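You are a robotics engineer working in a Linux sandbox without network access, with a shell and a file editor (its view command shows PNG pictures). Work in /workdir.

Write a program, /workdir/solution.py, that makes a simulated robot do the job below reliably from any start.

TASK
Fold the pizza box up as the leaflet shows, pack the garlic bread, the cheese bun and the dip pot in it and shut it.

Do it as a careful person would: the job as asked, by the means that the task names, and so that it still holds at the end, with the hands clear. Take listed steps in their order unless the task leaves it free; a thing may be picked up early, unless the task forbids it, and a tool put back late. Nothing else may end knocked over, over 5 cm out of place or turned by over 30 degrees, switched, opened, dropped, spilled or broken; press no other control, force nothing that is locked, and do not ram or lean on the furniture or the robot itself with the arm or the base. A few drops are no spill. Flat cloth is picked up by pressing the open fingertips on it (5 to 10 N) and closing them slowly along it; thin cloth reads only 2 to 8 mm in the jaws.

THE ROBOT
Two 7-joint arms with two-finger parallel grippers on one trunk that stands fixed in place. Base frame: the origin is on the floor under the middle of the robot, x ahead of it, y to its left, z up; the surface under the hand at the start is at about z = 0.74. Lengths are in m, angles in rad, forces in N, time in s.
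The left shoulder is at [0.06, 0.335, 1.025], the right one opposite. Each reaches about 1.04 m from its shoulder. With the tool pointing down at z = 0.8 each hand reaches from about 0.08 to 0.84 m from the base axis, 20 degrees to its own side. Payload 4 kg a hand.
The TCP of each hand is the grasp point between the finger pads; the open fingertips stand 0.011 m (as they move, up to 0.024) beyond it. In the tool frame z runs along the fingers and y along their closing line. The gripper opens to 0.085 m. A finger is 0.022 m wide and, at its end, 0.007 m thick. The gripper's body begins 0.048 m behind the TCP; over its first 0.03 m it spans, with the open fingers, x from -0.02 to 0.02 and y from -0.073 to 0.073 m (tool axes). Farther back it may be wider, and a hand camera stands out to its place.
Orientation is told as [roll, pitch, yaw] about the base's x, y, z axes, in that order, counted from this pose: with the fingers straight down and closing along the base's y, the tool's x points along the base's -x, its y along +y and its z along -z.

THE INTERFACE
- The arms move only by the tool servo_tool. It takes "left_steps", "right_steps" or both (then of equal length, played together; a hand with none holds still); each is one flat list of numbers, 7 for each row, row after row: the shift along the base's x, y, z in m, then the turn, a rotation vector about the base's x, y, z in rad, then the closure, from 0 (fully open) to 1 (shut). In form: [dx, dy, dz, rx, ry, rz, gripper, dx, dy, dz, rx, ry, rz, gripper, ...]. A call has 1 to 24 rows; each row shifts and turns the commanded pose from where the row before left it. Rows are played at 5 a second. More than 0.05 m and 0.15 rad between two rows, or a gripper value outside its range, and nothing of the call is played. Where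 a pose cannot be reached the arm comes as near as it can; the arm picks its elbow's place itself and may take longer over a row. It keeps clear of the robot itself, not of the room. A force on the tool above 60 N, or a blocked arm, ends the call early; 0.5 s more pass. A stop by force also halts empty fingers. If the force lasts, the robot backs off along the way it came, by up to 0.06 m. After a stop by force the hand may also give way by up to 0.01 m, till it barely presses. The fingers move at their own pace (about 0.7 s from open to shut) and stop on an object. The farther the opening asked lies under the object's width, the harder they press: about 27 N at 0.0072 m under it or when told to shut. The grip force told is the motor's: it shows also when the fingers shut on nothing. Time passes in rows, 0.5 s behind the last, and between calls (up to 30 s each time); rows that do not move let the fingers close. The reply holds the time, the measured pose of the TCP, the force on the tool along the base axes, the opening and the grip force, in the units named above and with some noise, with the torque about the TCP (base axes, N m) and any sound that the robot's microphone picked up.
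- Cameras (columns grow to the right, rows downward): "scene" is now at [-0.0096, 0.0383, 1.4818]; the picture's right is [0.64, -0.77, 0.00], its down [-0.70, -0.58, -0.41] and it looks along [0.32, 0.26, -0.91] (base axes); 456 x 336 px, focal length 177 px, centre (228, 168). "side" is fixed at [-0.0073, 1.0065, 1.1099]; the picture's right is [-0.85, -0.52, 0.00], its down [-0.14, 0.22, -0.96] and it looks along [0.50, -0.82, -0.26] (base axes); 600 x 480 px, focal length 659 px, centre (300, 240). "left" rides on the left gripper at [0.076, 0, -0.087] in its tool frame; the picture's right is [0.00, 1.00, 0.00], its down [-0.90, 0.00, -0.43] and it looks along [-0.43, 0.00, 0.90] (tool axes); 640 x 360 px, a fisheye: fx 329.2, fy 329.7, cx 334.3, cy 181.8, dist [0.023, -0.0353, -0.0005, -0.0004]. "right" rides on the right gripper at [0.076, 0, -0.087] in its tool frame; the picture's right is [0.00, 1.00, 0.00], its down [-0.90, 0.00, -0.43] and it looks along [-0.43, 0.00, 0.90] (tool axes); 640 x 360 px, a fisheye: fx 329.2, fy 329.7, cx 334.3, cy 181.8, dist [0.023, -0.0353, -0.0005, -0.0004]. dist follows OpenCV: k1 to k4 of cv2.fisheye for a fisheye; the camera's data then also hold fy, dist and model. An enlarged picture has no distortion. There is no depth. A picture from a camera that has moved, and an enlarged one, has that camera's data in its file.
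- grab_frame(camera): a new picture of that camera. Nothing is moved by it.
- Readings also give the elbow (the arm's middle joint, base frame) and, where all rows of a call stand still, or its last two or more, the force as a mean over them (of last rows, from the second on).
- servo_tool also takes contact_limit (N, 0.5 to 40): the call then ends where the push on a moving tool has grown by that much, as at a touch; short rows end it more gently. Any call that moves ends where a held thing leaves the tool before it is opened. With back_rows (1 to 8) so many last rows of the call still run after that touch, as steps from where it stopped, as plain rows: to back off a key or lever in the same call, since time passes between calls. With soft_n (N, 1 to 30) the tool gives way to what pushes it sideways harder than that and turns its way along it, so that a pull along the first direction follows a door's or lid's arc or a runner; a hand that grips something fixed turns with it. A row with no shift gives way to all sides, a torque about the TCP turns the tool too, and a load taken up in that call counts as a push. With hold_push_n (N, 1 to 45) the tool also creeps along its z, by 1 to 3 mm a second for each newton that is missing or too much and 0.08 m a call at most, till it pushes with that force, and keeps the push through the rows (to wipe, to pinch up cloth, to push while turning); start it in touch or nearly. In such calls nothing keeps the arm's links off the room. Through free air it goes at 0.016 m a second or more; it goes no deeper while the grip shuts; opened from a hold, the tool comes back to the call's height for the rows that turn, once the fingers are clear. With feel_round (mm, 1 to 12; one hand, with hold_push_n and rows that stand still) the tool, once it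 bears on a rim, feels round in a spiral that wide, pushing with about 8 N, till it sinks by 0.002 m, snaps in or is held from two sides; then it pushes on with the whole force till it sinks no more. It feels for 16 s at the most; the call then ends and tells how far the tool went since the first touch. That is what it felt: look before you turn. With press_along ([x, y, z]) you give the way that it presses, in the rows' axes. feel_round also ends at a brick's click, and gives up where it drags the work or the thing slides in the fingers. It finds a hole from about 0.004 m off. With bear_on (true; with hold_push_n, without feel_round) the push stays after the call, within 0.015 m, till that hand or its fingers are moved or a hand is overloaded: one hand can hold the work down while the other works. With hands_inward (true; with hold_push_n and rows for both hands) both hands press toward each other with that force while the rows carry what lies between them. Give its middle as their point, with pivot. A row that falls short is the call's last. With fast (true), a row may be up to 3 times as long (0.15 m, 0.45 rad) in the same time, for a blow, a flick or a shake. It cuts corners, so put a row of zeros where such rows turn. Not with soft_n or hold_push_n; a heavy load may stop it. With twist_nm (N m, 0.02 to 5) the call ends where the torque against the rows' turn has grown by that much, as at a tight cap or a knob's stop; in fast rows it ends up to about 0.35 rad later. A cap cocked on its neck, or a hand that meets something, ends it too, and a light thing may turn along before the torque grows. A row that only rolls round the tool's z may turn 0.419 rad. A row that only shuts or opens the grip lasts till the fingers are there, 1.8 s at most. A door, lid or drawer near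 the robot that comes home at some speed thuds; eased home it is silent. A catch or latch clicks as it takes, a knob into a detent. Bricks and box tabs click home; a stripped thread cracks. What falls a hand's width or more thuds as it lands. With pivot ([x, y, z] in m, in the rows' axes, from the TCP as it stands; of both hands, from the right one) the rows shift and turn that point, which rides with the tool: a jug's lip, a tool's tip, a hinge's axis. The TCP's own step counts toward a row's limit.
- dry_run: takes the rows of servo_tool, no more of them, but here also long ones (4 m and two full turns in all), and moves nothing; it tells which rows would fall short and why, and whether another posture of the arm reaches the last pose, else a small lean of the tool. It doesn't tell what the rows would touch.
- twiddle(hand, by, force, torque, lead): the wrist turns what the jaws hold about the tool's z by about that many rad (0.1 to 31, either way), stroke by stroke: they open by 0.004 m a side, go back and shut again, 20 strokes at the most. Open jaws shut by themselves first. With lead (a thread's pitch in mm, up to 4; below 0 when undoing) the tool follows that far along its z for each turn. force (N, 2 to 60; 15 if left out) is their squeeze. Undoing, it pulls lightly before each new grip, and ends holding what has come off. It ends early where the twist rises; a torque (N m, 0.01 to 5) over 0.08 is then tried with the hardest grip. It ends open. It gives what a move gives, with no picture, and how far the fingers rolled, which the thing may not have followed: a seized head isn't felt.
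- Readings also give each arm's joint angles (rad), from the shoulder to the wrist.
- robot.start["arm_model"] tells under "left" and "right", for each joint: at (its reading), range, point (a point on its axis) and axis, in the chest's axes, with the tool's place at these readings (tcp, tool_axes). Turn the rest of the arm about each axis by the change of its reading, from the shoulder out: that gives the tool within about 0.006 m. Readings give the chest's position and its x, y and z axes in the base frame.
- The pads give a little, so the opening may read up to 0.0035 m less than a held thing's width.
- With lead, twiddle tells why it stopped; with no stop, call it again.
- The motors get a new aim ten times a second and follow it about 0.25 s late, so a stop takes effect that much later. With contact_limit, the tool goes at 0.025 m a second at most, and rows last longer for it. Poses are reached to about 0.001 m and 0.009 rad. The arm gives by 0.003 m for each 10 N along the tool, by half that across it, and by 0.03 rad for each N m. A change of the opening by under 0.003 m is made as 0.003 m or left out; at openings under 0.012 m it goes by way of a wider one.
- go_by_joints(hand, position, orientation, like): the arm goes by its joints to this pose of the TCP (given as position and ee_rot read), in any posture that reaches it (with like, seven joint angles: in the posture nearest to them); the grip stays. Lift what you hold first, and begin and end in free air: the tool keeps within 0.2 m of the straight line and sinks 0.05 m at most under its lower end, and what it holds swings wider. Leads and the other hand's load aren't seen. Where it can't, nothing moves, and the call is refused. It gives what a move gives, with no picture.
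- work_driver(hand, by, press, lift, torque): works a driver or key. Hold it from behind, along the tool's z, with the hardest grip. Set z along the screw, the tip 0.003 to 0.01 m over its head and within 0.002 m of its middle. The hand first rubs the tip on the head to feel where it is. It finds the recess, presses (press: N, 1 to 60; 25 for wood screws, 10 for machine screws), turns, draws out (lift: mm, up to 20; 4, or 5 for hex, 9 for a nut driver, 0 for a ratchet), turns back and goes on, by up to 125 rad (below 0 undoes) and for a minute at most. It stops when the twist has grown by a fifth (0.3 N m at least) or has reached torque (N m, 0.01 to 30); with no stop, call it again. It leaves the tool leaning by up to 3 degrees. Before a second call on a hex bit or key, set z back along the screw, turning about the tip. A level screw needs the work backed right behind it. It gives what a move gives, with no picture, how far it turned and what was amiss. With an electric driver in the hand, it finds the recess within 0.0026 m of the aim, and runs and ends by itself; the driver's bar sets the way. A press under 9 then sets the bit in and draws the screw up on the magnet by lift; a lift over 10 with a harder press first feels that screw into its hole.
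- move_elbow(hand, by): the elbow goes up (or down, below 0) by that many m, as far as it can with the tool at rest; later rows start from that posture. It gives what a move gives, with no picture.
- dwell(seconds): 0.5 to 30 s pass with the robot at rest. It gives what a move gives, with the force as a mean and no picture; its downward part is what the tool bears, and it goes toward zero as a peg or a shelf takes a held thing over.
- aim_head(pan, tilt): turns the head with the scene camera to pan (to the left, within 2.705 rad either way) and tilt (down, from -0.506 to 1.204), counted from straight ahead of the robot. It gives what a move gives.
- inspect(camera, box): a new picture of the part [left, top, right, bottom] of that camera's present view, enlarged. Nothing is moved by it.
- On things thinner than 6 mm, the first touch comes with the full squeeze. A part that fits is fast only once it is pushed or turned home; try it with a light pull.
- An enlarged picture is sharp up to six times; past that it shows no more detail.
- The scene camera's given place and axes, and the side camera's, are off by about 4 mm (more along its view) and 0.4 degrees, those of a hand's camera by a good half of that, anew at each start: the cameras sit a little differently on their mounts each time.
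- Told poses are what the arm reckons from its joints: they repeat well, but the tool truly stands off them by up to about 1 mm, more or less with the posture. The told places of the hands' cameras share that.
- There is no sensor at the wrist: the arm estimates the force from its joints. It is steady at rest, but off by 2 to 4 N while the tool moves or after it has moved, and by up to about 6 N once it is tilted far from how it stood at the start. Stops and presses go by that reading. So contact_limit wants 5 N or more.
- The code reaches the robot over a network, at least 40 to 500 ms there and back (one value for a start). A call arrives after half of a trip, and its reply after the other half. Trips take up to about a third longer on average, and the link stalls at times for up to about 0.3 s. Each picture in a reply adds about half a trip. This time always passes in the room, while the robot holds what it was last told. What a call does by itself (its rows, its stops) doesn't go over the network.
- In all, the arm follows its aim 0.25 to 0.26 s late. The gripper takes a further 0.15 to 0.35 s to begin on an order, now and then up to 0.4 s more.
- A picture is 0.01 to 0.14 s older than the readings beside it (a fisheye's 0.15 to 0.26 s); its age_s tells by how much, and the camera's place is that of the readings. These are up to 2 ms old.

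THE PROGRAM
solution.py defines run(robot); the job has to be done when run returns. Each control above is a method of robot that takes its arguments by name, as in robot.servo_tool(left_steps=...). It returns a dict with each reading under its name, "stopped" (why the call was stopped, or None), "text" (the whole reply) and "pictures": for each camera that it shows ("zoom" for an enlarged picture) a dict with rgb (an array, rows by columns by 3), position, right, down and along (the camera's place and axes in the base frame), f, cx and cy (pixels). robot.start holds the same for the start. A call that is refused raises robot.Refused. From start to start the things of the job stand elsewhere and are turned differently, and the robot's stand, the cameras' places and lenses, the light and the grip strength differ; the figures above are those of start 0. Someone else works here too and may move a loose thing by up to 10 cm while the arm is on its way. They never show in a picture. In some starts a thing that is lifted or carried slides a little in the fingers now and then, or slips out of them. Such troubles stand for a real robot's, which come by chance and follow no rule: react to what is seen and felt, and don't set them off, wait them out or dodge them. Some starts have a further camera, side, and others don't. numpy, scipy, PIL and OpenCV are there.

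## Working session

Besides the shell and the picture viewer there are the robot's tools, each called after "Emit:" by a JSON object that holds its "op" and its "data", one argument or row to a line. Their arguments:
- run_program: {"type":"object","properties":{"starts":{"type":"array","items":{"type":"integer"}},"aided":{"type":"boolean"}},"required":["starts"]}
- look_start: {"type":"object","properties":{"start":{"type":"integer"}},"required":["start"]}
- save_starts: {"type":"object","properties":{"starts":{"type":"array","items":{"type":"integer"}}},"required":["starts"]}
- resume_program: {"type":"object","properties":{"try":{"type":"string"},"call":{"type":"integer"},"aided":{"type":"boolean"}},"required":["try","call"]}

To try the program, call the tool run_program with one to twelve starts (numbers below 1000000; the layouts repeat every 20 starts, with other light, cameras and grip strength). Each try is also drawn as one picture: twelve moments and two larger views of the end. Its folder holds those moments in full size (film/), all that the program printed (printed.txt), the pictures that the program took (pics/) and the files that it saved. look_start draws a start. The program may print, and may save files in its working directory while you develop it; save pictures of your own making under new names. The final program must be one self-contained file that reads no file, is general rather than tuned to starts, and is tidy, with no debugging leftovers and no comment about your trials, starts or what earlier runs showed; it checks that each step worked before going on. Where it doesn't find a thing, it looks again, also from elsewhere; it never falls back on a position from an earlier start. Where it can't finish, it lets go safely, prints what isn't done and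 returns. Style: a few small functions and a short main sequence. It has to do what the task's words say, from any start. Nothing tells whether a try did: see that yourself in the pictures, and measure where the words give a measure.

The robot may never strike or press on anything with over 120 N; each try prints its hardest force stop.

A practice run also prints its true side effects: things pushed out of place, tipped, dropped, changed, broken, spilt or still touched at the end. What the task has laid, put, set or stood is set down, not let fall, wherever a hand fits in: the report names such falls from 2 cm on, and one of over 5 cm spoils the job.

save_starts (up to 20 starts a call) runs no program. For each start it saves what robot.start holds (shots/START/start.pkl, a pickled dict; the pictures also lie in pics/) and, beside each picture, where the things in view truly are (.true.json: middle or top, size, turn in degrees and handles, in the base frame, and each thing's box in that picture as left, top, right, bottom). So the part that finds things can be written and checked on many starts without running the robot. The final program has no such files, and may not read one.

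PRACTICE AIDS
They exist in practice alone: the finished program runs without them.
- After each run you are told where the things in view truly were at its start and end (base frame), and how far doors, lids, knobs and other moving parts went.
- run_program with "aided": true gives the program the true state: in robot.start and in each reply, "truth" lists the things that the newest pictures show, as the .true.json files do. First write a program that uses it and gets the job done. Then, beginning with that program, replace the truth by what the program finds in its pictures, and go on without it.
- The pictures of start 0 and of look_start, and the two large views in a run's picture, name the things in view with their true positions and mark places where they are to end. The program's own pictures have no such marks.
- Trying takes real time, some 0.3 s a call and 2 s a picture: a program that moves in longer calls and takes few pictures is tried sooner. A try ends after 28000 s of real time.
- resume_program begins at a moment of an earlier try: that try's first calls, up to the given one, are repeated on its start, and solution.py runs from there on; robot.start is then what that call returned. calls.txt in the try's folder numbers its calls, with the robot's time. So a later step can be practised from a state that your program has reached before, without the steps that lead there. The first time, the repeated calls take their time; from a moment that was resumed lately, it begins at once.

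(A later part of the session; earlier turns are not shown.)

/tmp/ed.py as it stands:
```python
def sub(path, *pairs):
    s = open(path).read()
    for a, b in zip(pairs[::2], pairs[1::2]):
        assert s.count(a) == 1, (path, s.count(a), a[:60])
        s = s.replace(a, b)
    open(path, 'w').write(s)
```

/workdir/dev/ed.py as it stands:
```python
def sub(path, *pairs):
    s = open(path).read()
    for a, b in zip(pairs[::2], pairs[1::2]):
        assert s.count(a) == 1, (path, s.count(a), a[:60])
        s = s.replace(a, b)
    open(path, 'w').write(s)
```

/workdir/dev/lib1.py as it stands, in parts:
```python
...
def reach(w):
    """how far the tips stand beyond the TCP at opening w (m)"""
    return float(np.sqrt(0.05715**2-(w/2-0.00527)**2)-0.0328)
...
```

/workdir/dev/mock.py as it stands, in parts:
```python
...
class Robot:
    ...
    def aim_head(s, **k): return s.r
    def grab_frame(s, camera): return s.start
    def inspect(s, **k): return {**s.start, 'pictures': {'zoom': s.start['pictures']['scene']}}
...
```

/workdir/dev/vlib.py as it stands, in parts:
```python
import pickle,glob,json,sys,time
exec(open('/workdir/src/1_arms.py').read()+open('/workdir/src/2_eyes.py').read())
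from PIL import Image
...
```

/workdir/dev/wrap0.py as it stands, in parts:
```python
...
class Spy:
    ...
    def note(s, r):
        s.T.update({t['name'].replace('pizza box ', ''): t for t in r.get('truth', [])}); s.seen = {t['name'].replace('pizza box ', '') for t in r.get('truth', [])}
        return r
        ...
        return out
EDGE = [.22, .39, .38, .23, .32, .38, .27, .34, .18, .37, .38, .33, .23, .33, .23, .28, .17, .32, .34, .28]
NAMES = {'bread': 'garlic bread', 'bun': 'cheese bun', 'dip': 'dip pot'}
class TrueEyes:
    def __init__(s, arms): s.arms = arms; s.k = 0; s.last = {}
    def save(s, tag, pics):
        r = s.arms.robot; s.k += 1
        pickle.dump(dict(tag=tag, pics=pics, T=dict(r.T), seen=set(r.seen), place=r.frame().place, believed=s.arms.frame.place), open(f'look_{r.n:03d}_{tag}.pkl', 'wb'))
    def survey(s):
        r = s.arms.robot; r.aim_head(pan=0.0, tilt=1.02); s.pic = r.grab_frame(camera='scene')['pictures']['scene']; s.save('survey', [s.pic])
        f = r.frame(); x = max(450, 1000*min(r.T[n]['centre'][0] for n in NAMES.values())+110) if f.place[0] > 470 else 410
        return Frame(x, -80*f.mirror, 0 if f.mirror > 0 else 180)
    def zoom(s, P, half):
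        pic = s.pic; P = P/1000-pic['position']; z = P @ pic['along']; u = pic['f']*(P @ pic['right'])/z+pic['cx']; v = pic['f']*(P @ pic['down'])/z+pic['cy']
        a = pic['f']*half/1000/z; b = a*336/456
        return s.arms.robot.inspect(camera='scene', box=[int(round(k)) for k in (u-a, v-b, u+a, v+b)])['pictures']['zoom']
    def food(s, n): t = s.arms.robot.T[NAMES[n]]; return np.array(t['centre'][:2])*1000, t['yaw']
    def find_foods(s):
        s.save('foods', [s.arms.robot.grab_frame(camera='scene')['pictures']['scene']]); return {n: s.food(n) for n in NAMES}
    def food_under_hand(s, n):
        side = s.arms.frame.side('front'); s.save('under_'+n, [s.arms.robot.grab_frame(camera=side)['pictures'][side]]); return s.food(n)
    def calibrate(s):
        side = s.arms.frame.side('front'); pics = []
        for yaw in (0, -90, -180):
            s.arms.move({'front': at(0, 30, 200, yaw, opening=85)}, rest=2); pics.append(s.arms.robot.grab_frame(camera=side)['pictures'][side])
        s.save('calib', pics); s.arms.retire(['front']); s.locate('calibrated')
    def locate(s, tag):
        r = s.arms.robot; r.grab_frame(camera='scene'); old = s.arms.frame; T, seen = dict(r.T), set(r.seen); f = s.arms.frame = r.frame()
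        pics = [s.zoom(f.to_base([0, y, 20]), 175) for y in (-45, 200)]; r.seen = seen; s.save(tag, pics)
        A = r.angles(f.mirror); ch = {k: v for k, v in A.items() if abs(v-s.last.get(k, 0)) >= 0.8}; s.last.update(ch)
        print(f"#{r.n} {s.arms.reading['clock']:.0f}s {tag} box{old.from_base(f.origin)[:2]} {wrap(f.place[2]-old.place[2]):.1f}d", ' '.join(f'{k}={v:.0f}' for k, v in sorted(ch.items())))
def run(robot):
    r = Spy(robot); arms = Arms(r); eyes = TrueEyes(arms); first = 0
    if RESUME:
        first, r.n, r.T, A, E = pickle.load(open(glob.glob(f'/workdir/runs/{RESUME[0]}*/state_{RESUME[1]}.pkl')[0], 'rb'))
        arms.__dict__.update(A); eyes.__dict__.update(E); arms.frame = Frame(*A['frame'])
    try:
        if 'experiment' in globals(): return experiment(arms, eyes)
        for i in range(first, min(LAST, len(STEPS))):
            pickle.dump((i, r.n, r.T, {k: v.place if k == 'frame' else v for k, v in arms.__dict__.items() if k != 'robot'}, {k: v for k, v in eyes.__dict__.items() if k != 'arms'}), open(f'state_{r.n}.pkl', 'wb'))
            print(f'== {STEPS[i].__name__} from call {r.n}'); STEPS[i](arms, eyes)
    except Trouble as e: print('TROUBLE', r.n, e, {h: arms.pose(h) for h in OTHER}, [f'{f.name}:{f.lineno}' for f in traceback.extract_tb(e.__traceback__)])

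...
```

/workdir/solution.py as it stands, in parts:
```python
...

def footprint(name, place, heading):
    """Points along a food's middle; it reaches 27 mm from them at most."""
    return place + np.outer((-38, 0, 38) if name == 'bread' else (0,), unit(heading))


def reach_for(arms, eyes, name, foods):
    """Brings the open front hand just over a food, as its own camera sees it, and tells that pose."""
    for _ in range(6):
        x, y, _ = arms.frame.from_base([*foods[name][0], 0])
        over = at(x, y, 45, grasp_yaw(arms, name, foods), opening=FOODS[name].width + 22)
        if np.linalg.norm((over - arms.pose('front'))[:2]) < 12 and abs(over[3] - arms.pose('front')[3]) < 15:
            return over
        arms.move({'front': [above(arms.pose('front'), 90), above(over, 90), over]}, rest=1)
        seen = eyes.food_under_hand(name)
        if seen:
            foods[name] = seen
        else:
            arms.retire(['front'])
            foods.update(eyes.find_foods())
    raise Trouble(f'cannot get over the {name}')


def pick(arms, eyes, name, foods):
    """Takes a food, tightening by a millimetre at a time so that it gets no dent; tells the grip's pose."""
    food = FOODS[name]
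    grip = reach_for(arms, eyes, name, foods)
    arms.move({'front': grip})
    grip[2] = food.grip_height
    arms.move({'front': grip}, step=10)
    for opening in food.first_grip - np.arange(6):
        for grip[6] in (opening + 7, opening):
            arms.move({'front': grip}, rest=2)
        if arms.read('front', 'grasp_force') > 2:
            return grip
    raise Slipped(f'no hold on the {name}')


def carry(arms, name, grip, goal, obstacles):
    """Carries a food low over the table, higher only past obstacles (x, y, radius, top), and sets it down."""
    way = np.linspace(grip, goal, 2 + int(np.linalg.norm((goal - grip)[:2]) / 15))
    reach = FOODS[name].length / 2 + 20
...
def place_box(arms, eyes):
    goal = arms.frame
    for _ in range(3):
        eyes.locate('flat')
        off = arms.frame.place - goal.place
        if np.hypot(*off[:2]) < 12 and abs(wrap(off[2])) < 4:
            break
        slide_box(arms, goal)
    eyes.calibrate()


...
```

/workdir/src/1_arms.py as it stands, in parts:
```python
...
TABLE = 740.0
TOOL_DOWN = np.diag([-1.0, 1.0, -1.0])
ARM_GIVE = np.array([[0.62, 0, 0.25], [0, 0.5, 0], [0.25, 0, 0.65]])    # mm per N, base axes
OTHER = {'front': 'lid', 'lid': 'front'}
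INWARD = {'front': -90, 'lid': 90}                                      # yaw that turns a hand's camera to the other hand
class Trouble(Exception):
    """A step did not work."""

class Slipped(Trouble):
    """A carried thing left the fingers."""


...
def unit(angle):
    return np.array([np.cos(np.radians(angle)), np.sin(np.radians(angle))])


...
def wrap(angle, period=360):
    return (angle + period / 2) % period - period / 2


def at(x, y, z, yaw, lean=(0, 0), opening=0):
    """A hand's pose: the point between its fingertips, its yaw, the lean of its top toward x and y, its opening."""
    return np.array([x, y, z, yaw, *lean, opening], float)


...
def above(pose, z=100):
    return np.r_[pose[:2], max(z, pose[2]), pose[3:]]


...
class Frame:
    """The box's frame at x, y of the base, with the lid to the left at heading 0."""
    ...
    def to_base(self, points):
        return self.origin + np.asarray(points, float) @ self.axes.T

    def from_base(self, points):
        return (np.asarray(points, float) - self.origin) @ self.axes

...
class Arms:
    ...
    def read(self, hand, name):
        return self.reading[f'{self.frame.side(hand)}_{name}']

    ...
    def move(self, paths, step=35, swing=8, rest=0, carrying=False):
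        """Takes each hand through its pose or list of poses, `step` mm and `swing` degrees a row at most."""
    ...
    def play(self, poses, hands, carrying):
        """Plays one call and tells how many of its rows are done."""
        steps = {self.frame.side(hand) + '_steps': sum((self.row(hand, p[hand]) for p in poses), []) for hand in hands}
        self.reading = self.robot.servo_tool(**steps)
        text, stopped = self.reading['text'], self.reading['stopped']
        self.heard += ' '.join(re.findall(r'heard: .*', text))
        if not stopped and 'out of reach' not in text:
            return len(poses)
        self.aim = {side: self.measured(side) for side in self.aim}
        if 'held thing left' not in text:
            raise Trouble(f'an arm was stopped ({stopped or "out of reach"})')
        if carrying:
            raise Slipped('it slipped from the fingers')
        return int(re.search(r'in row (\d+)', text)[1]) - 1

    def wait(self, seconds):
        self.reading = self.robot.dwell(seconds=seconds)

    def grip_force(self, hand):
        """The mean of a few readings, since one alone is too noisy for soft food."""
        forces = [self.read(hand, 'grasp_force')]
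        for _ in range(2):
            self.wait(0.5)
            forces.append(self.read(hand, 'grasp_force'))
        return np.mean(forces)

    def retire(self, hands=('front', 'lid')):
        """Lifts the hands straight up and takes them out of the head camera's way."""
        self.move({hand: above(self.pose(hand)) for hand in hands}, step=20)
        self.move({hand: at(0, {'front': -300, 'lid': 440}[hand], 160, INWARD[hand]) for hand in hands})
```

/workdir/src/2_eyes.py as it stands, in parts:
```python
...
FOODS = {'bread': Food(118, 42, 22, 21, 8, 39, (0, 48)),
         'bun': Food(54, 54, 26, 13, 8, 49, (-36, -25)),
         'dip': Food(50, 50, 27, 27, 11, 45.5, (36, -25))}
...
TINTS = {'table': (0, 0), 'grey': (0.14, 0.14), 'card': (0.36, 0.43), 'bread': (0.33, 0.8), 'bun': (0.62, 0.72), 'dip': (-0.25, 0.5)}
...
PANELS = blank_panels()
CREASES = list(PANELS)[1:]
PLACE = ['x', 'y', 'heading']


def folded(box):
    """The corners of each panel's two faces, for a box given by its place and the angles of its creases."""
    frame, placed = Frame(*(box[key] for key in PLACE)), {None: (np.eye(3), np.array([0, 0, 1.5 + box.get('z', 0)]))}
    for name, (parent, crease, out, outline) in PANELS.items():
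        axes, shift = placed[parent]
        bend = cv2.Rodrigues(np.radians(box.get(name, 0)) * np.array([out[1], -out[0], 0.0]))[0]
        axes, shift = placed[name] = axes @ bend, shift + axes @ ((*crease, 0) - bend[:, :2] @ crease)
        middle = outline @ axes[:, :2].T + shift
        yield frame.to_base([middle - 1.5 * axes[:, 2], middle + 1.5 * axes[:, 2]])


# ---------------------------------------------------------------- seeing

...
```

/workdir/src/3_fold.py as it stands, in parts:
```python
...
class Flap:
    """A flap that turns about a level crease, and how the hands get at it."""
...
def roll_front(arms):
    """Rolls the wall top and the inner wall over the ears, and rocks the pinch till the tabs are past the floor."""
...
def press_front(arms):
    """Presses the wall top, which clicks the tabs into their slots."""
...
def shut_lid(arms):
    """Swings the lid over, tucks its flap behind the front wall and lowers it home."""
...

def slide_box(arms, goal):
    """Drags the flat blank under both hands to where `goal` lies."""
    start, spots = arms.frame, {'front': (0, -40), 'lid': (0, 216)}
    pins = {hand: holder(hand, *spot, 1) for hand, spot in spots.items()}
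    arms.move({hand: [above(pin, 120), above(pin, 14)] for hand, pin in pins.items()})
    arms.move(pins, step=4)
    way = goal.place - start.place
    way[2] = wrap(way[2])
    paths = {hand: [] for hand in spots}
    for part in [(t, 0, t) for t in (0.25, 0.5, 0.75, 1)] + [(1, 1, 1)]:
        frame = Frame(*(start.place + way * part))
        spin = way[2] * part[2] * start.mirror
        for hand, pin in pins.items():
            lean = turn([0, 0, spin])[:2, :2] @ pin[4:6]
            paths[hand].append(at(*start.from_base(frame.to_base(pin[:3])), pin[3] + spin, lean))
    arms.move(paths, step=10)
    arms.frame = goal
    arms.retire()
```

View /workdir/dev/t.png

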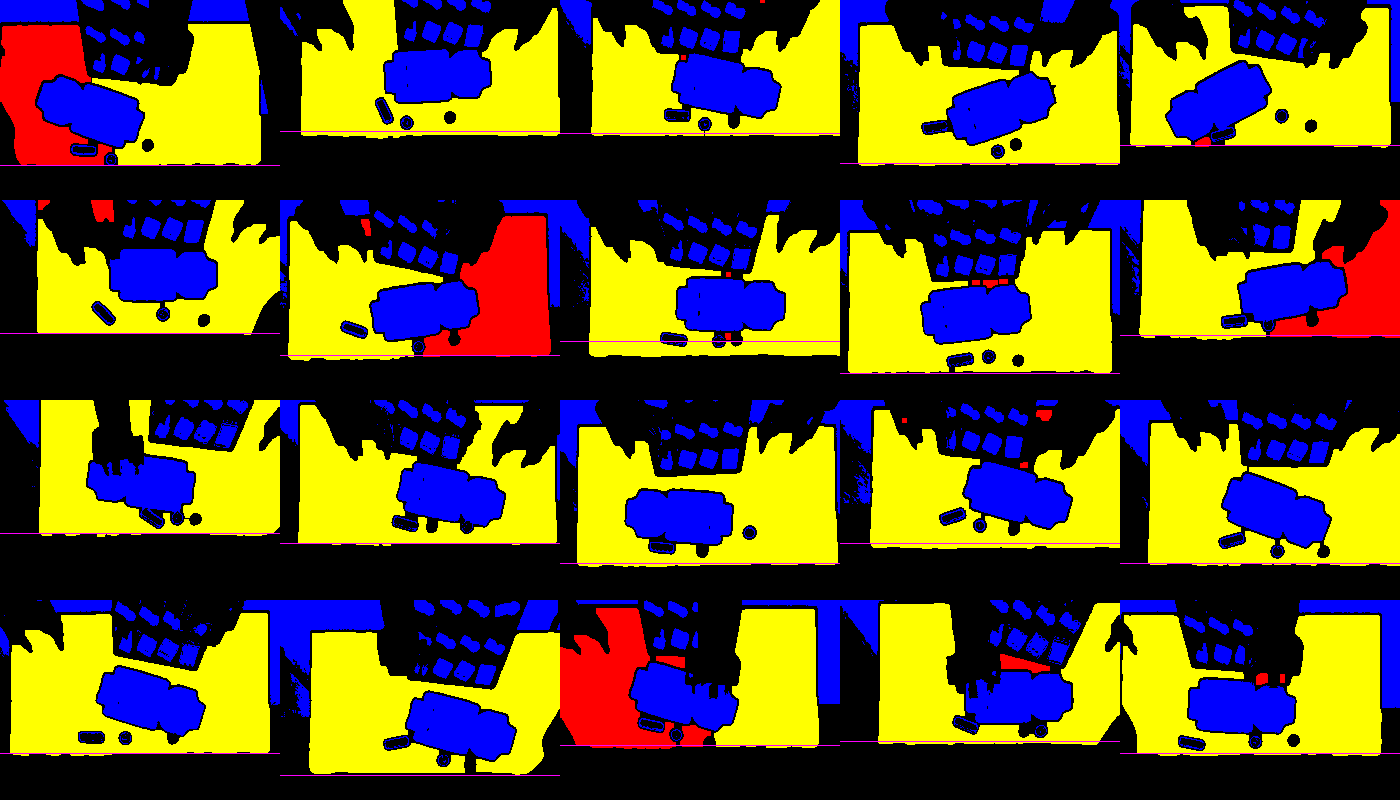

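```bash
cd /workdir && cp -r src dev/src_old && python3 - <<'E'
import sys; sys.path.insert(0,'/workdir/dev')
from ed import sub
p='/workdir/src/2_eyes.py'; s=open(p).read()
s=s[:s.index('# ---------------------------------------------------------------- seeing')]
s=s.replace("{None: (np.eye(3), np.array([0, 0, 1.5 + box.get('z', 0)]))}","{None: (np.eye(3), np.array([0, 0, 1.5]))}")
s=s.replace("frame, placed = Frame(*(box[key] for key in PLACE)),","frame, placed = frame_of(box),").replace("box.get(name, 0)","box[name]")
s=s.replace('''def folded(box):''','''def frame_of(box):
    return Frame(*(box[key] for key in PLACE))


def folded(box):''')
s=s.replace("CREASES = list(PANELS)[1:]\n","")
s+='''def footprint(name, place, heading):
    """Points along a food's middle; it reaches 30 mm from them at most."""
    return np.array([place + far * unit(heading) for far in ((-38, 0, 38) if name == 'bread' else (0,))])


# ---------------------------------------------------------------- seeing

def colour_mask(layers, name):
    nearest = np.linalg.norm(layers[..., None, :2] - np.float32(list(TINTS.values())), axis=3).argmin(2)
    return (nearest == list(TINTS).index(name)) & (layers[..., 2] > -0.9)


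def opened(mask, width):
    return cv2.morphologyEx(np.uint8(mask), cv2.MORPH_OPEN, np.ones((width, width), np.uint8)) > 0


class Picture:
    """A picture as three layers, all counted from the table's: two tints and the brightness."""

    def __init__(self, data):
        self.data, self.eye = data, 1000 * np.array(data['position'])
        light = np.log(data['rgb'].astype(np.float32) + 4)
        tint, brightness = -np.diff(light), light.mean(2)
        warmth = np.where(brightness > 3.8, cv2.blur(tint.sum(2), (9, 9)), np.inf)
        table = warmth <= np.sort(warmth, None)[warmth.size // 8]
        self.layers = np.dstack([tint - np.median(tint[table], 0), brightness - np.median(brightness[table])])

    def project(self, points):
        data = self.data
        x, y, z = ((points - self.eye) @ data[axis] for axis in ('right', 'down', 'along'))
        scale = 1 / np.maximum(z, 1e-6)
        if data.get('dist') is not None:
            angle = np.arctan2(np.hypot(x, y), z)
            scale = angle * np.polyval([*data['dist'][::-1], 1], angle ** 2) / (np.hypot(x, y) + 1e-6)
        return np.array([data['f'] * x * scale + data['cx'], data.get('fy', data['f']) * y * scale + data['cy']])


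class TopView:
    """Pictures from one place, laid on the level plane `z` over the table; `size` is that of a pixel."""

    def __init__(self, pictures, middle=(550, 0), reach=(500, 700), size=5, z=0, heading=0):
        self.eye, self.size, self.level = pictures[0].eye, size, TABLE + z
        self.axes = np.array([unit(heading), unit(heading + 90)])
        self.corner = middle - reach @ self.axes
        self.grid = self.corner + size * np.dstack(np.meshgrid(*(np.arange(2 * r / size) for r in reach))) @ self.axes
        self.layers = np.full((*self.grid.shape[:2], 3), np.nan, np.float32)
        for picture in pictures:
            u, v = np.float32(picture.project(np.insert(self.grid, 2, self.level, axis=2))) - 0.5
            laid = cv2.remap(picture.layers, u, v, cv2.INTER_LINEAR, borderValue=[np.nan] * 3)
            self.layers = np.where(np.isnan(self.layers), laid, self.layers)
        self.layers[np.isnan(self.layers[..., 2])] = 0, 0, -2

    def on_plane(self, points):
        rays = points - self.eye
        return self.eye[:2] + rays[..., :2] * (self.level - self.eye[2]) / rays[..., 2:]

    def pixels(self, places):
        """In sixteenths of a pixel, as OpenCV draws."""
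        return np.round((places - self.corner) @ self.axes.T * 16 / self.size).astype(np.int32)

    def bare_table(self):
        layers = cv2.GaussianBlur(self.layers, (0, 0), 1)
        return opened((np.linalg.norm(layers[..., :2], axis=2) < 0.09) & (layers[..., 2] > -0.45), 5)

    def match(self, colour, outlines, turns, least):
        """The place and the turn at which a shape covers a colour best, or None if that is less than `least`."""
        mask, found = np.float32(colour_mask(self.layers, colour)), []
        half = int((np.linalg.norm(np.vstack(outlines), axis=1).max() + 12) / self.size + 1)
        for angle in turns:
            shape = np.zeros((2 * half + 1,) * 2, np.uint8)
            for outline in outlines:
                corners = self.pixels(self.corner + outline @ [unit(angle), unit(angle + 90)])
                cv2.fillPoly(shape, [corners + 16 * half], 1, shift=4)
            around = (distance_transform_edt(1 - shape) * self.size < 10) - np.float32(shape)
            kernel = np.float32(shape / shape.sum() - 0.5 * around / around.sum())
            scores = cv2.GaussianBlur(cv2.filter2D(mask, -1, kernel, borderType=cv2.BORDER_CONSTANT), (0, 0), 2 / self.size)
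            found.append((scores.max(), self.grid.reshape(-1, 2)[scores.argmax()], angle))
        score, place, angle = max(found, key=lambda f: f[0])
        return (place, angle) if score > least else None


def food_in(picture, name, middle=(450, 0), reach=(350, 620), size=3):
    """A food's place and heading, or None."""
    view = TopView([picture], middle, reach, size, FOODS[name].seen_at)
    if name == 'bread':
        return view.match(name, [np.array([(56, 19), (56, -19), (-56, -19), (-56, 19)])], range(0, 180, 3), 0.35)
    return view.match(name, [unit(np.arange(0, 360, 15)).T * {'bun': 26, 'dip': 19}[name]], [0], 0.35)


def box_in(picture, box):
    """The box's rough place, wherever it lies, or None."""
    view = TopView([picture])
    outlines = [view.on_plane(panel[0]) - (box['x'], box['y']) for panel in folded(box)]
    flat = not any(box[name] for name in PANELS)
    found = view.match('card', outlines, range(-180, 180, 4) if flat else range(-48, 49, 4), 0.6)
    return found and dict(zip(PLACE, (*found[0], box['heading'] + found[1])))


class BoxFit:
    """Fits the box to the outline of the card and to its cut edges, which show as dark dashes."""

    def __init__(self, pictures, box, middle, reach):
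        self.view = TopView(pictures, frame_of(box).to_base([*middle, 0])[:2], reach, 1, 0, box['heading'] + 6)
        light = self.view.layers[..., 2]
        dark = cv2.morphologyEx(light, cv2.MORPH_BLACKHAT, np.ones((7, 7), np.uint8))
        self.dashes = cv2.GaussianBlur(np.clip((dark - 0.15) / 0.35, 0, 1), (0, 0), 1)
        self.card = np.clip(self.view.layers[..., :2].sum(2) / sum(TINTS['card']) * 2 - 1, -1, 1) * (light > -1)
        self.ray = frame_of(box).to_base([*middle, 0]) - self.view.eye
        self.ray /= np.linalg.norm(self.ray)

    def drawn(self, box):
        faces, edges = np.zeros((2, *self.card.shape), np.uint8)
        for panel in folded(box):
            panel = self.view.pixels(self.view.on_plane(panel + box['depth'] * self.ray))
            for face in panel:
                cv2.fillPoly(faces, [face], 1, shift=4)
            cv2.polylines(edges, [(panel[0] + panel[1]) // 2], False, 1, shift=4)
        return faces, edges

    def score(self, box):
        faces, edges = self.drawn(box)
        return cv2.mean(self.card, faces)[0] * cv2.countNonZero(faces) + 5 * cv2.mean(self.dashes, edges)[0] * cv2.countNonZero(edges)

    def scan(self, box, creases):
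        for name in creases:
            box = max(({**box, name: angle} for angle in range(-48 if 'ear' in name else 0, 130, 4)), key=self.score)
        return box

    def refine(self, box, keys, steps=(4, 2, 1, 0.5, 0.25)):
        score = self.score(box)
        for step in steps:
            before = None
            while score != before:
                before = score
                for key, sign in product(keys, (1, -1)):
                    trial = {**box, key: box[key] + sign * step * {'x': 1, 'y': 1, 'heading': 0.3}.get(key, 2)}
                    if (trial_score := self.score(trial)) > score + 3:
                        box, score = trial, trial_score
        return box

    def misfit(self, box):
        """The area in mm2 where the picture gainsays the box, slivers aside."""
        faces = self.drawn(box)[0]
        return opened(np.where(faces, self.card < -0.3, (self.card > 0.3) & (distance_transform_edt(1 - faces) < 15)), 4).sum()


class Eyes:
    """Keeps track of the foods and of the box: its place as the head sees it and the angles of its creases."""

    def __init__(self, arms):
        self.arms, self.robot = arms, arms.robot
        self.box = dict.fromkeys([*PLACE, 'depth', *PANELS], 0)
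        self.bias = np.zeros(3)     # how far the head sees the box off its true place

    def take(self, camera):
        return Picture(self.robot.grab_frame(camera=camera)['pictures'][camera])

    def close_up(self, point, reach=190):
        half = self.overview.data['f'] * reach / ((point - self.overview.eye) @ self.overview.data['along']) * np.array([1, 0.74])
        middle = np.clip(self.overview.project(point), half, self.overview.layers.shape[1::-1] - half)
        box = np.r_[middle - half, middle + half].round().astype(int).tolist()
        return Picture(self.robot.inspect(camera='scene', box=box)['pictures']['zoom'])

    def search(self, what, find):
        """Tries `find` on the head's view; failing that, with the hands drawn back and the head turned."""
        for pan in (None, 0, 0.5, -0.5):
            if pan is None:
                picture = self.overview
            else:
                self.arms.stand_back()
                self.robot.aim_head(pan=pan, tilt=HEAD_TILT)
                picture = self.take('scene')
                self.robot.aim_head(pan=0, tilt=HEAD_TILT)
            if found := find(picture):
                return found
        raise Trouble(f'cannot see the {what}')

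    def survey(self):
        """Finds the blank and the place between the table's edge and the leaflet where it is best folded."""
        self.robot.aim_head(pan=0, tilt=HEAD_TILT)
        self.overview = self.take('scene')
        self.box.update(self.search('box', lambda picture: box_in(picture, self.box)))
        view = TopView([self.overview], reach=(500, 380))
        table, ahead = view.bare_table(), view.grid[..., 0]
        edge = np.percentile(ahead[table], 0.5)
        white = colour_mask(view.layers, 'grey') & (view.layers[..., 2] > 0.15)
        leaflet = ahead[opened(white, 3) & (ahead > edge + 300)].min(initial=1000)
        mirror = frame_of(self.box).mirror
        self.bench = Frame(min(max(450, edge + 165), leaflet - 200), -80 * mirror, 90 - 90 * mirror)

    def find_foods(self, names=FOODS):
        self.overview = self.take('scene')
        found = {name: self.search(name, lambda picture: food_in(picture, name)) for name in names}
        return {name: (place - self.bias[:2], heading) for name, (place, heading) in found.items()}

    def food_under(self, hand, name):
        middle = self.arms.frame.to_base(self.arms.pose(hand)[:3])[:2]
        return food_in(self.take(self.arms.frame.side(hand)), name, middle, (160, 160), 1)

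    def food_held(self, hand, name):
        """Where a food shows in the hand's own picture."""
        return opened(colour_mask(self.take(self.arms.frame.side(hand)).layers, name), 9)

    def true_frame(self):
        return Frame(*(frame_of(self.box).place - self.bias))

    def head_fit(self):
        pictures = [self.close_up(frame_of(self.box).to_base([10, y, 20])) for y in (-40, 200)]
        return BoxFit(pictures, self.box, (0, 70), (260, 320))

    def locate(self, *moved):
        """Measures the box anew after these creases were bent, and makes it the arms' frame."""
        for look in range(3):
            if look:
                self.overview = self.take('scene')
                self.box.update(self.search('box', lambda picture: box_in(picture, self.box)))
            fit = self.head_fit()
            box = fit.refine(fit.scan(self.box, moved), PLACE, (4, 2))
            box = fit.scan(box, moved if look == 0 else [name for name in PANELS if box[name] or name in moved])
            self.box = fit.refine(box, PLACE + [name for name in PANELS if box[name]])
            if fit.misfit(self.box) < 1500:
                self.arms.frame = self.true_frame()
                return self.box
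        raise Trouble('the box does not look as it should')

    def calibrate(self):
        """Measures the flat blank with each hand's camera from two sides, so that its errors cancel, to learn the head's."""
        spots, seen = {'front': (0, -60), 'lid': (0, 240)}, {'front': [], 'lid': []}
        for swing in (-90, 90):
            self.arms.move({hand: at(*spots[hand], 200, INWARD[hand] + swing, opening=85) for hand in spots}, rest=2)
            for hand, spot in spots.items():
                fit = BoxFit([self.take(self.arms.frame.side(hand))], self.box, spot, (200, 200))
                box = fit.refine({**self.box, 'depth': 0}, PLACE + ['depth'], (8, 4, 2, 1, 0.5, 0.25))
                seen[hand].append(frame_of(box).to_base([*spot, 0])[:2])
        self.arms.retire()
        self.box = self.head_fit().refine(self.box, PLACE + ['depth'])
        front, lid = np.mean(seen['front'], 0), np.mean(seen['lid'], 0)
        heading = np.degrees(np.arctan2(*(lid - front)[::-1])) - 90
        middle = (front + lid) / 2 - 90 * unit(heading + 90)
        self.bias = wrap(frame_of(self.box).place - (*middle, heading))
        self.arms.frame = self.true_frame()
'''
open(p,'w').write(s)
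sub('/workdir/src/1_arms.py',
'''class Slipped(Trouble):
    """A carried thing left the fingers."""
''','''class Mishap(Trouble):
    """A motion was cut short, but may be tried again."""
''',
"raise Trouble(f'an arm was stopped","raise Mishap(f'an arm was stopped","raise Slipped('it slipped from the fingers')","raise Mishap('the food slipped from the fingers')",
"TOOL_DOWN = ","HEAD_TILT = 1.02                                                        # rad\nTOOL_DOWN = ",
'''    def grip_force(self, hand):
        """The mean of a few readings, since one alone is too noisy for soft food."""
        forces = [self.read(hand, 'grasp_force')]
        for _ in range(2):
            self.wait(0.5)
            forces.append(self.read(hand, 'grasp_force'))
        return np.mean(forces)
''','''    def settle(self, hand):
        """Waits till the fingers have come to rest."""
        openings = []
        while len(openings) < 3 or (np.ptp(openings[-3:]) > 0.0006 and len(openings) < 12):
            self.wait(1)
            openings.append(self.read(hand, 'opening'))

    def reaches(self, hand, places):
        shoulder = 60, {'left': 335, 'right': -335}[self.frame.side(hand)]
        return abs(np.linalg.norm(places - shoulder, axis=-1) - 470) < 225
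''',
'''160, INWARD[hand]) for hand in hands})
''','''160, INWARD[hand]) for hand in hands})

    def stand_back(self, hands=('front', 'lid')):
        """Takes raised hands out to the table's ends."""
        spots = {hand: self.frame.from_base([450, {'left': 470, 'right': -470}[self.frame.side(hand)], TABLE + 240]) for hand in hands}
        self.move({hand: at(*spot, INWARD[hand], opening=85) for hand, spot in spots.items()})
''')
s=open('/workdir/src/3_fold.py').read()
s=s.replace('''def slide_box(arms, goal):
    """Drags the flat blank under both hands to where `goal` lies."""''','''def slide_path(start, goal):
    """Toward the robot and square first, then sideways."""
    way = goal.place - start.place
    way[2] = wrap(way[2])
    return [Frame(*(start.place + way * part)) for part in [(t, 0, t) for t in (0, 0.25, 0.5, 0.75, 1)] + [(1, 0.5, 1), (1, 1, 1)]]


def slide_box(arms, goal):
    """Drags the blank under both hands to where `goal` lies."""''')
s=s.replace('''    way = goal.place - start.place
    way[2] = wrap(way[2])
    paths = {hand: [] for hand in spots}
    for part in [(t, 0, t) for t in (0.25, 0.5, 0.75, 1)] + [(1, 1, 1)]:
        frame = Frame(*(start.place + way * part))
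        spin = way[2] * part[2] * start.mirror
''','''    paths = {hand: [] for hand in spots}
    for frame in slide_path(start, goal):
        spin = wrap(frame.place[2] - start.place[2]) * start.mirror
''')
open('/workdir/src/3_fold.py','w').write(s)
E
cat > src/4_food.py <<'E'
# ---------------------------------------------------------------- the food

def obstacles(arms, name, foods, walls):
    """x, y, radius and top of all that stands in the way of this food, in the box's frame."""
    others = [(*arms.frame.from_base([*point, 0])[:2], 28, 28)
              for other in foods if other != name for point in footprint(other, *foods[other])]
    rim = [(x, y, 10, 52) for x, y in product(range(-80, 81, 20), repeat=2) if 80 in (abs(x), abs(y))]
    return np.array(others + rim * walls)


def hover(arms, hand, name, food, around):
    """The open hand just over a food: across the bread, else turned so that its fingers have most room."""
    place, inward = arms.frame.from_base([*food[0], 0])[:2], np.sign(INWARD[hand])
    opening = FOODS[name].width + 22

    def room(yaw):
        fingers = place + np.outer((-1, 1), unit(yaw + 90)) * (opening / 2 + 5)
        return min(28, (np.linalg.norm(fingers[:, None] - around[:, :2], axis=2) - around[:, 2]).min())

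    if name == 'bread':
        along = unit(food[1]) @ arms.frame.axes[:2, :2]
        yaw = wrap(np.degrees(np.arctan2(along[1], along[0])) - 70 * inward, 180) + 70 * inward
    else:
        yaw = max(inward * np.arange(0, 180, 30), key=room)
    near = np.linalg.norm(place - around[:, :2], axis=1) < 85
    return at(*place, max(45, around[near, 3].max(initial=0) + 8), yaw, opening=opening)


def reach_for(arms, eyes, hand, name, foods, around):
    """Brings the hand over a food till its own camera agrees, since the food may be moved meanwhile."""
    for _ in range(6):
        over, now = hover(arms, hand, name, foods[name], around), arms.pose(hand)
        if not arms.reaches(hand, 0.96 * foods[name][0]) and not arms.reaches(hand, foods[name][0]):
            break
        arms.move({hand: [above(now, 90), above(over, 90), over]}, rest=1)
        seen = eyes.food_under(hand, name)
        if not seen:
            break
        foods[name], aimed = seen, over
        over = hover(arms, hand, name, seen, around)
        if np.linalg.norm((over - aimed)[:2]) < 15 and (name != 'bread' or abs(over[3] - aimed[3]) < 15):
            return over
    raise Mishap(f'the {name} is not where it was')


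def pick(arms, eyes, hand, name, foods, around):
    """Takes a food with the lightest grip that lifts it, closing in one go, and tells the grip's pose."""
    food = FOODS[name]
    for opening in food.grip - np.arange(4):
        over = reach_for(arms, eyes, hand, name, foods, around)
        down = np.r_[over[:2], food.grip_height, over[3:]]
        grip = np.r_[down[:6], opening]
        arms.move({hand: over})
        arms.move({hand: down}, step=10, rest=2)
        arms.move({hand: grip}, rest=3)
        arms.settle(hand)
        before = eyes.food_held(hand, name)
        arms.move({hand: [grip + at(0, 0, z, 0) for z in (14, 6, 14)]}, step=8, rest=3)
        if (before ^ eyes.food_held(hand, name)).sum() < 0.1 * before.sum():
            return grip
        arms.move({hand: [grip, down, down, down, over]}, step=8)
    raise Mishap(f'no hold on the {name}')


def carry(arms, hand, name, grip, goal, around):
    """Carries a food low over the table, higher only past what is `around`, and sets it down."""
    way = np.linspace(grip, goal, 2 + int(np.linalg.norm((goal - grip)[:2]) / 15))
    for pose in way:
        near = np.linalg.norm(pose[:2] - around[:, :2], axis=1) < around[:, 2] + FOODS[name].length / 2 + 25
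        pose[2] = grip[2] + around[near, 3].max(initial=4) + 10
    arms.move({hand: [*way, goal + at(0, 0, 8, 0)]}, step=20, carrying=True)
    arms.move({hand: goal}, step=3)
    arms.move({hand: goal + at(0, 0, 0, 0, opening=13)}, rest=5)


def move_food(arms, eyes, hand, name, foods, spot, walls=False):
    """Tries once to set a food down at `spot` of the box's frame."""
    around = obstacles(arms, name, foods, walls)
    try:
        grip = pick(arms, eyes, hand, name, foods, around)
        carry(arms, hand, name, grip, at(*spot, grip[2] + 3 * walls + 0.5, 0, opening=grip[6]), around)
    except Mishap as mishap:
        print(f'{mishap}; looking again')
        arms.move({hand: np.r_[arms.pose(hand)[:6], FOODS[name].width + 12]}, rest=5)
    arms.retire([hand])


def gap_to_work(eyes, places):
    """How far places lie from what the blank sweeps on its way to the bench, and from the hands' room there."""
    def gap(frame):
        x, y = np.moveaxis((places - frame.origin[:2]) @ frame.axes[:2, :2], -1, 0)
        return np.hypot(np.maximum(abs(x) - 130, 0), np.maximum(abs(y - 73) - 264, 0))

    return np.min([gap(frame) - 45 for frame in slide_path(eyes.true_frame(), eyes.bench)] + [gap(eyes.bench) - 85], 0)


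def free_spot(arms, eyes, hand, name, place):
    """The nearest bare spot: clear of the work for the front hand, within the front hand's reach for the other."""
    view = TopView([eyes.overview])
    places, room = view.grid - eyes.bias[:2], distance_transform_edt(view.bare_table()) * view.size
    good = (room > 52) & (places[..., 0] < eyes.bench.place[0] + 100)
    good &= gap_to_work(eyes, places) > 30 if hand == 'front' else arms.reaches('front', 1.05 * places)
    if name == 'bread':
        good &= np.roll(good, 8, 1) & np.roll(good, -8, 1)
    spots = places[good & arms.reaches(hand, places) & arms.reaches('front', places)]
    if not len(spots):
        raise Trouble(f'no room to set the {name} aside')
    way = np.linalg.norm(spots - place, axis=1) + np.linalg.norm(spots - eyes.bench.place[:2], axis=1)
    return arms.frame.from_base([*spots[way.argmin()], 0])[:2]


def clear_bench(arms, eyes):
    """Sets aside the foods that are in the way; the lid hand passes on what the front hand cannot reach."""
    for moves in range(12):
        foods = eyes.find_foods()
        todo = [name for name, food in foods.items()
                if gap_to_work(eyes, footprint(name, *food)).min() < 0 or not arms.reaches('front', food[0])]
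        if not todo:
            return moves > 0
        arms.frame = eyes.bench
        name = min(todo, key=lambda name: arms.frame.from_base([*foods[name][0], 0])[1])
        hand = 'front' if arms.reaches('front', foods[name][0]) else 'lid'
        arms.stand_back([OTHER[hand]])
        move_food(arms, eyes, hand, name, foods, free_spot(arms, eyes, hand, name, foods[name][0]))
    raise Trouble('cannot clear the food out of the way')


def pack(arms, eyes, name):
    """Puts a food in the box and sees that it lies there."""
    spot = FOODS[name].packed
    for _ in range(5):
        foods = eyes.find_foods()
        x, y, _ = arms.frame.from_base(np.insert(footprint(name, *foods[name]), 2, 0, axis=1)).T
        if abs(x.mean() - spot[0]) < 15 and abs(y - spot[1]).max() < 15:
            return
        move_food(arms, eyes, 'front', name, foods, spot, walls=True)
        eyes.locate()
    raise Trouble(f'the {name} is not in the box')


E
cat > src/5_main.py <<'E'
# ---------------------------------------------------------------- the job

SIDES = [Flap(f'{name} side', 'front', (s * 81.4, 0), (s, 0), 48, -90, (-s * 44, 0), -35) for name, s in (('near', -1), ('far', 1))]
WINGS = [Flap(f'{name} wing', 'lid', (s * 77, 230), (s, 0), 39, 90, (-s * 44, 230), 20) for name, s in (('near', -1), ('far', 1))]
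LID_FLAP = Flap('flap', 'lid', (0, 297.8), (0, 1), 39, 0, (0, 170))


def make_room(arms, eyes, within=30):
    """Sees that no food is in the way and that the box lies on the bench, where both hands reach all of it."""
    if clear_bench(arms, eyes):
        arms.retire()
        eyes.locate()
    for _ in range(5):
        off = wrap(arms.frame.place - eyes.bench.place, (np.inf, np.inf, 360))
        if np.hypot(*off[:2]) < within and abs(off[2]) < within / 3:
            return
        slide_box(arms, eyes.bench)
        eyes.box.update(zip(PLACE, eyes.bench.place + eyes.bias))
        eyes.locate()
    raise Trouble('cannot slide the box into reach')


def bend(arms, eyes, crease, least, motion, *details):
    """Repeats a motion till the crease stays bent by `least` degrees."""
    ears = [name for name, panel in PANELS.items() if panel[0] == crease and 'ear' in name]
    for _ in range(4):
        make_room(arms, eyes)
        try:
            motion(arms, *details)
        except Mishap as mishap:
            print(f'{mishap} at the {crease}')
            arms.retire()
        if eyes.locate(crease, *ears)[crease] >= least:
            return
    raise Trouble(f'the {crease} stays at {eyes.box[crease]:.0f} degrees')


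def lay_out(arms, eyes):
    arms.stand_back()
    eyes.survey()
    arms.frame = eyes.bench
    arms.retire(['front'])
    eyes.locate()
    make_room(arms, eyes, 12)
    eyes.calibrate()


def fold_sides(arms, eyes):
    for side in SIDES:
        bend(arms, eyes, side.name, 45, lift_flap, side)
        bend(arms, eyes, side.name, 82, overbend, side, 45, 152, 15)


def fold_front_ears(arms, eyes):
    for name, side in (('far', 1), ('near', -1)):
        bend(arms, eyes, f'{name} front ear', 80, swing_ear, 'front', side, 155)
    for side in SIDES:
        bend(arms, eyes, side.name, 82, overbend, side, 60, 94, 6)


def fold_front(arms, eyes):
    bend(arms, eyes, 'front', 38, raise_front)


def lock_front(arms, eyes):
    roll_front(arms)
    eyes.box.update(front=90, top=90, inner=90)
    eyes.locate('front')
    arms.heard = ''
    press_front(arms)
    if eyes.locate('front')['front'] < 82 or 'click' not in arms.heard:
        raise Trouble('the front wall is not locked')


def fold_back_ears(arms, eyes):
    for name, side in (('far', 1), ('near', -1)):
        bend(arms, eyes, f'{name} back ear', 80, swing_ear, 'lid', side, 155)


def fold_wings(arms, eyes):
    for wing in WINGS:
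        bend(arms, eyes, wing.name, 42, lift_flap, wing)
        bend(arms, eyes, wing.name, 91, overbend, wing, 45, 163, 6)
    bend(arms, eyes, 'flap', 45, lift_flap, LID_FLAP)


def fold_back(arms, eyes):
    bend(arms, eyes, 'back', 25, raise_back, eyes.box['flap'])


def pack_food(arms, eyes):
    for name in FOODS:
        pack(arms, eyes, name)


def shut_box(arms, eyes):
    shut_lid(arms)
    eyes.box.update(back=90, lid=90, flap=90)
    eyes.locate('lid', 'back')


STEPS = [lay_out, fold_sides, fold_front_ears, fold_front, lock_front, fold_back_ears, fold_wings, fold_back, pack_food, shut_box]
E
python3 - <<'E'
import sys; sys.path.insert(0,'/workdir/dev')
from ed import sub
sub('/workdir/src/5_main.py',"off = wrap(arms.frame.place - eyes.bench.place, (np.inf, np.inf, 360))","off = arms.frame.place - eyes.bench.place","abs(off[2]) <","abs(wrap(off[2])) <")
s=open('/workdir/dev/wrap0.py').read()
a=s.index("EDGE = ["); b=s.index("def run(robot)")
new='''NAMES = {'bread': 'garlic bread', 'bun': 'cheese bun', 'dip': 'dip pot'}
def short(k): return ''.join(w[0] for w in k.split()) if ' ' in k else k
def true_angles(T, m):
    out = {}
    for n, t in T.items():
        if 'now' in t:
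            k = n.replace('left', 'near' if m > 0 else 'far').replace('right', 'far' if m > 0 else 'near').replace('lid wing', 'wing')
            out[{'front wall': 'front', 'wall top': 'top', 'inner wall': 'inner', 'back wall': 'back', 'lid flap': 'flap'}.get(k, k)] = t['now']
    return out
class LogEyes(Eyes):
    def keep(s, tag, pics, **more):
        r = s.robot; pickle.dump(dict(tag=tag, pics=[p.data for p in pics], T=dict(r.T), place=r.frame().place if r.T else None, box=dict(s.box), bias=s.bias, **more), open(f'look_{r.n:03d}_{tag}.pkl', 'wb'))
    def take(s, camera):
        p = super().take(camera)
        if camera != 'scene' or s.robot.n < 120: s.keep(camera, [p])
        return p
    def close_up(s, *a):
        p = super().close_up(*a); s.tiles = getattr(s, 'tiles', [])[-1:]+[p]; return p
    def head_fit(s):
        s.fit = super().head_fit(); s.looks = getattr(s, 'looks', 0)+1; return s.fit
    def survey(s): super().survey(); print('bench', s.bench.place)
    def calibrate(s): super().calibrate(); print('bias', s.bias, 'depth', s.box['depth'], s.err())
    def err(s):
        if not s.robot.T: return ''
        s.robot.seen = set(s.robot.T) if 0 else s.seen2; f = s.robot.frame(); return f'err{np.r_[f.from_base(s.arms.frame.origin)[:2], wrap(s.arms.frame.place[2]-f.place[2])]}'
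    @property
    def seen2(s): return s.robot.seen | s.robot.seen_before
    def food_under(s, hand, name):
        f = super().food_under(hand, name); t = s.robot.T.get(NAMES[name])
        if not f or t and np.linalg.norm(f[0]-1000*np.array(t['centre'][:2])) > 4.5: print('  under', name, f and f[0]-1000*np.array(t['centre'][:2]))
        return f
    def food_held(s, hand, name):
        m = super().food_held(hand, name); b = getattr(s, 'before', None); s.before = m if b is None else None
        if b is not None: print(f'  #{s.robot.n} {hand} holds {name}: {(b ^ m).sum()/max(1, b.sum()):.2f} g{s.arms.read(hand, "grasp_force")}')
        return m
    def locate(s, *moved):
        old, was = s.arms.frame, dict(s.box); s.looks = 0
        try: return super().locate(*moved)
        finally:
            r = s.robot; f = s.true_frame(); A = true_angles(r.T, f.mirror); s.keep('locate', s.tiles, was=was, moved=moved); mis = s.fit.misfit(s.box)
            show = [k for k in PANELS if k in moved[:1] or abs(s.box[k]-was[k]) > 9 or (k in A and abs(A[k]-s.box[k]) > 9)]
            print(f"#{r.n} {s.arms.reading['clock']:.0f}s{np.r_[old.from_base(f.origin)[:2], wrap(f.place[2]-old.place[2])].round().astype(int)}", s.err(), *[f'mis{mis}']*bool(mis > 200), *[f'looks{s.looks}']*(s.looks > 1),
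                  *[f'{short(k)}={s.box[k]:.0f}'+(f'/{A[k]:.0f}' if k in A else '') for k in show])
'''
s=s[:a]+new+s[b:]
s=s.replace("eyes = TrueEyes(arms)","eyes = LogEyes(arms)").replace("s.T.update({t['name']","s.seen_before = s.seen; s.T.update({t['name']")
s=s.replace("arms.__dict__.update(A); eyes.__dict__.update(E); arms.frame = Frame(*A['frame'])","arms.__dict__.update(A); eyes.__dict__.update(E); arms.frame = Frame(*A['frame']); eyes.bench = Frame(*E['bench']); eyes.overview = Picture(E['overview'])")
s=s.replace("{k: v for k, v in eyes.__dict__.items() if k != 'arms'}","dict(box=eyes.box, bias=eyes.bias, bench=eyes.bench.place, overview=eyes.overview.data) if i else {}")
open('/workdir/dev/wrap1.py','w').write(s)
E
dev/mk.sh wrap1.py && sed -i 's/def grab_frame(s, camera): return s.start/def grab_frame(s, camera): return s.start/' dev/mock.py && timeout 250 python3 dev/mock.py 8 2>&1 | tail -12 | cut -c1-250
```

```text
the bread is not where it was; looking again
  under bread None
the bread is not where it was; looking again
  under bread None
the bread is not where it was; looking again
  under bread None
the bread is not where it was; looking again
  under bread None
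the bread is not where it was; looking again
  under bread None
the bread is not where it was; looking again
TROUBLE 91 cannot clear the food out of the way {'front': array([  -0., -300.,  160.,  -90.,   -0.,   -0.,    0.]), 'lid': array([  5., 550., 240.,  90.,   0.,   0.,  85.])} ['run:1091', 'lay_out:937', 'make_room:903', 'clear_bench:878']
```

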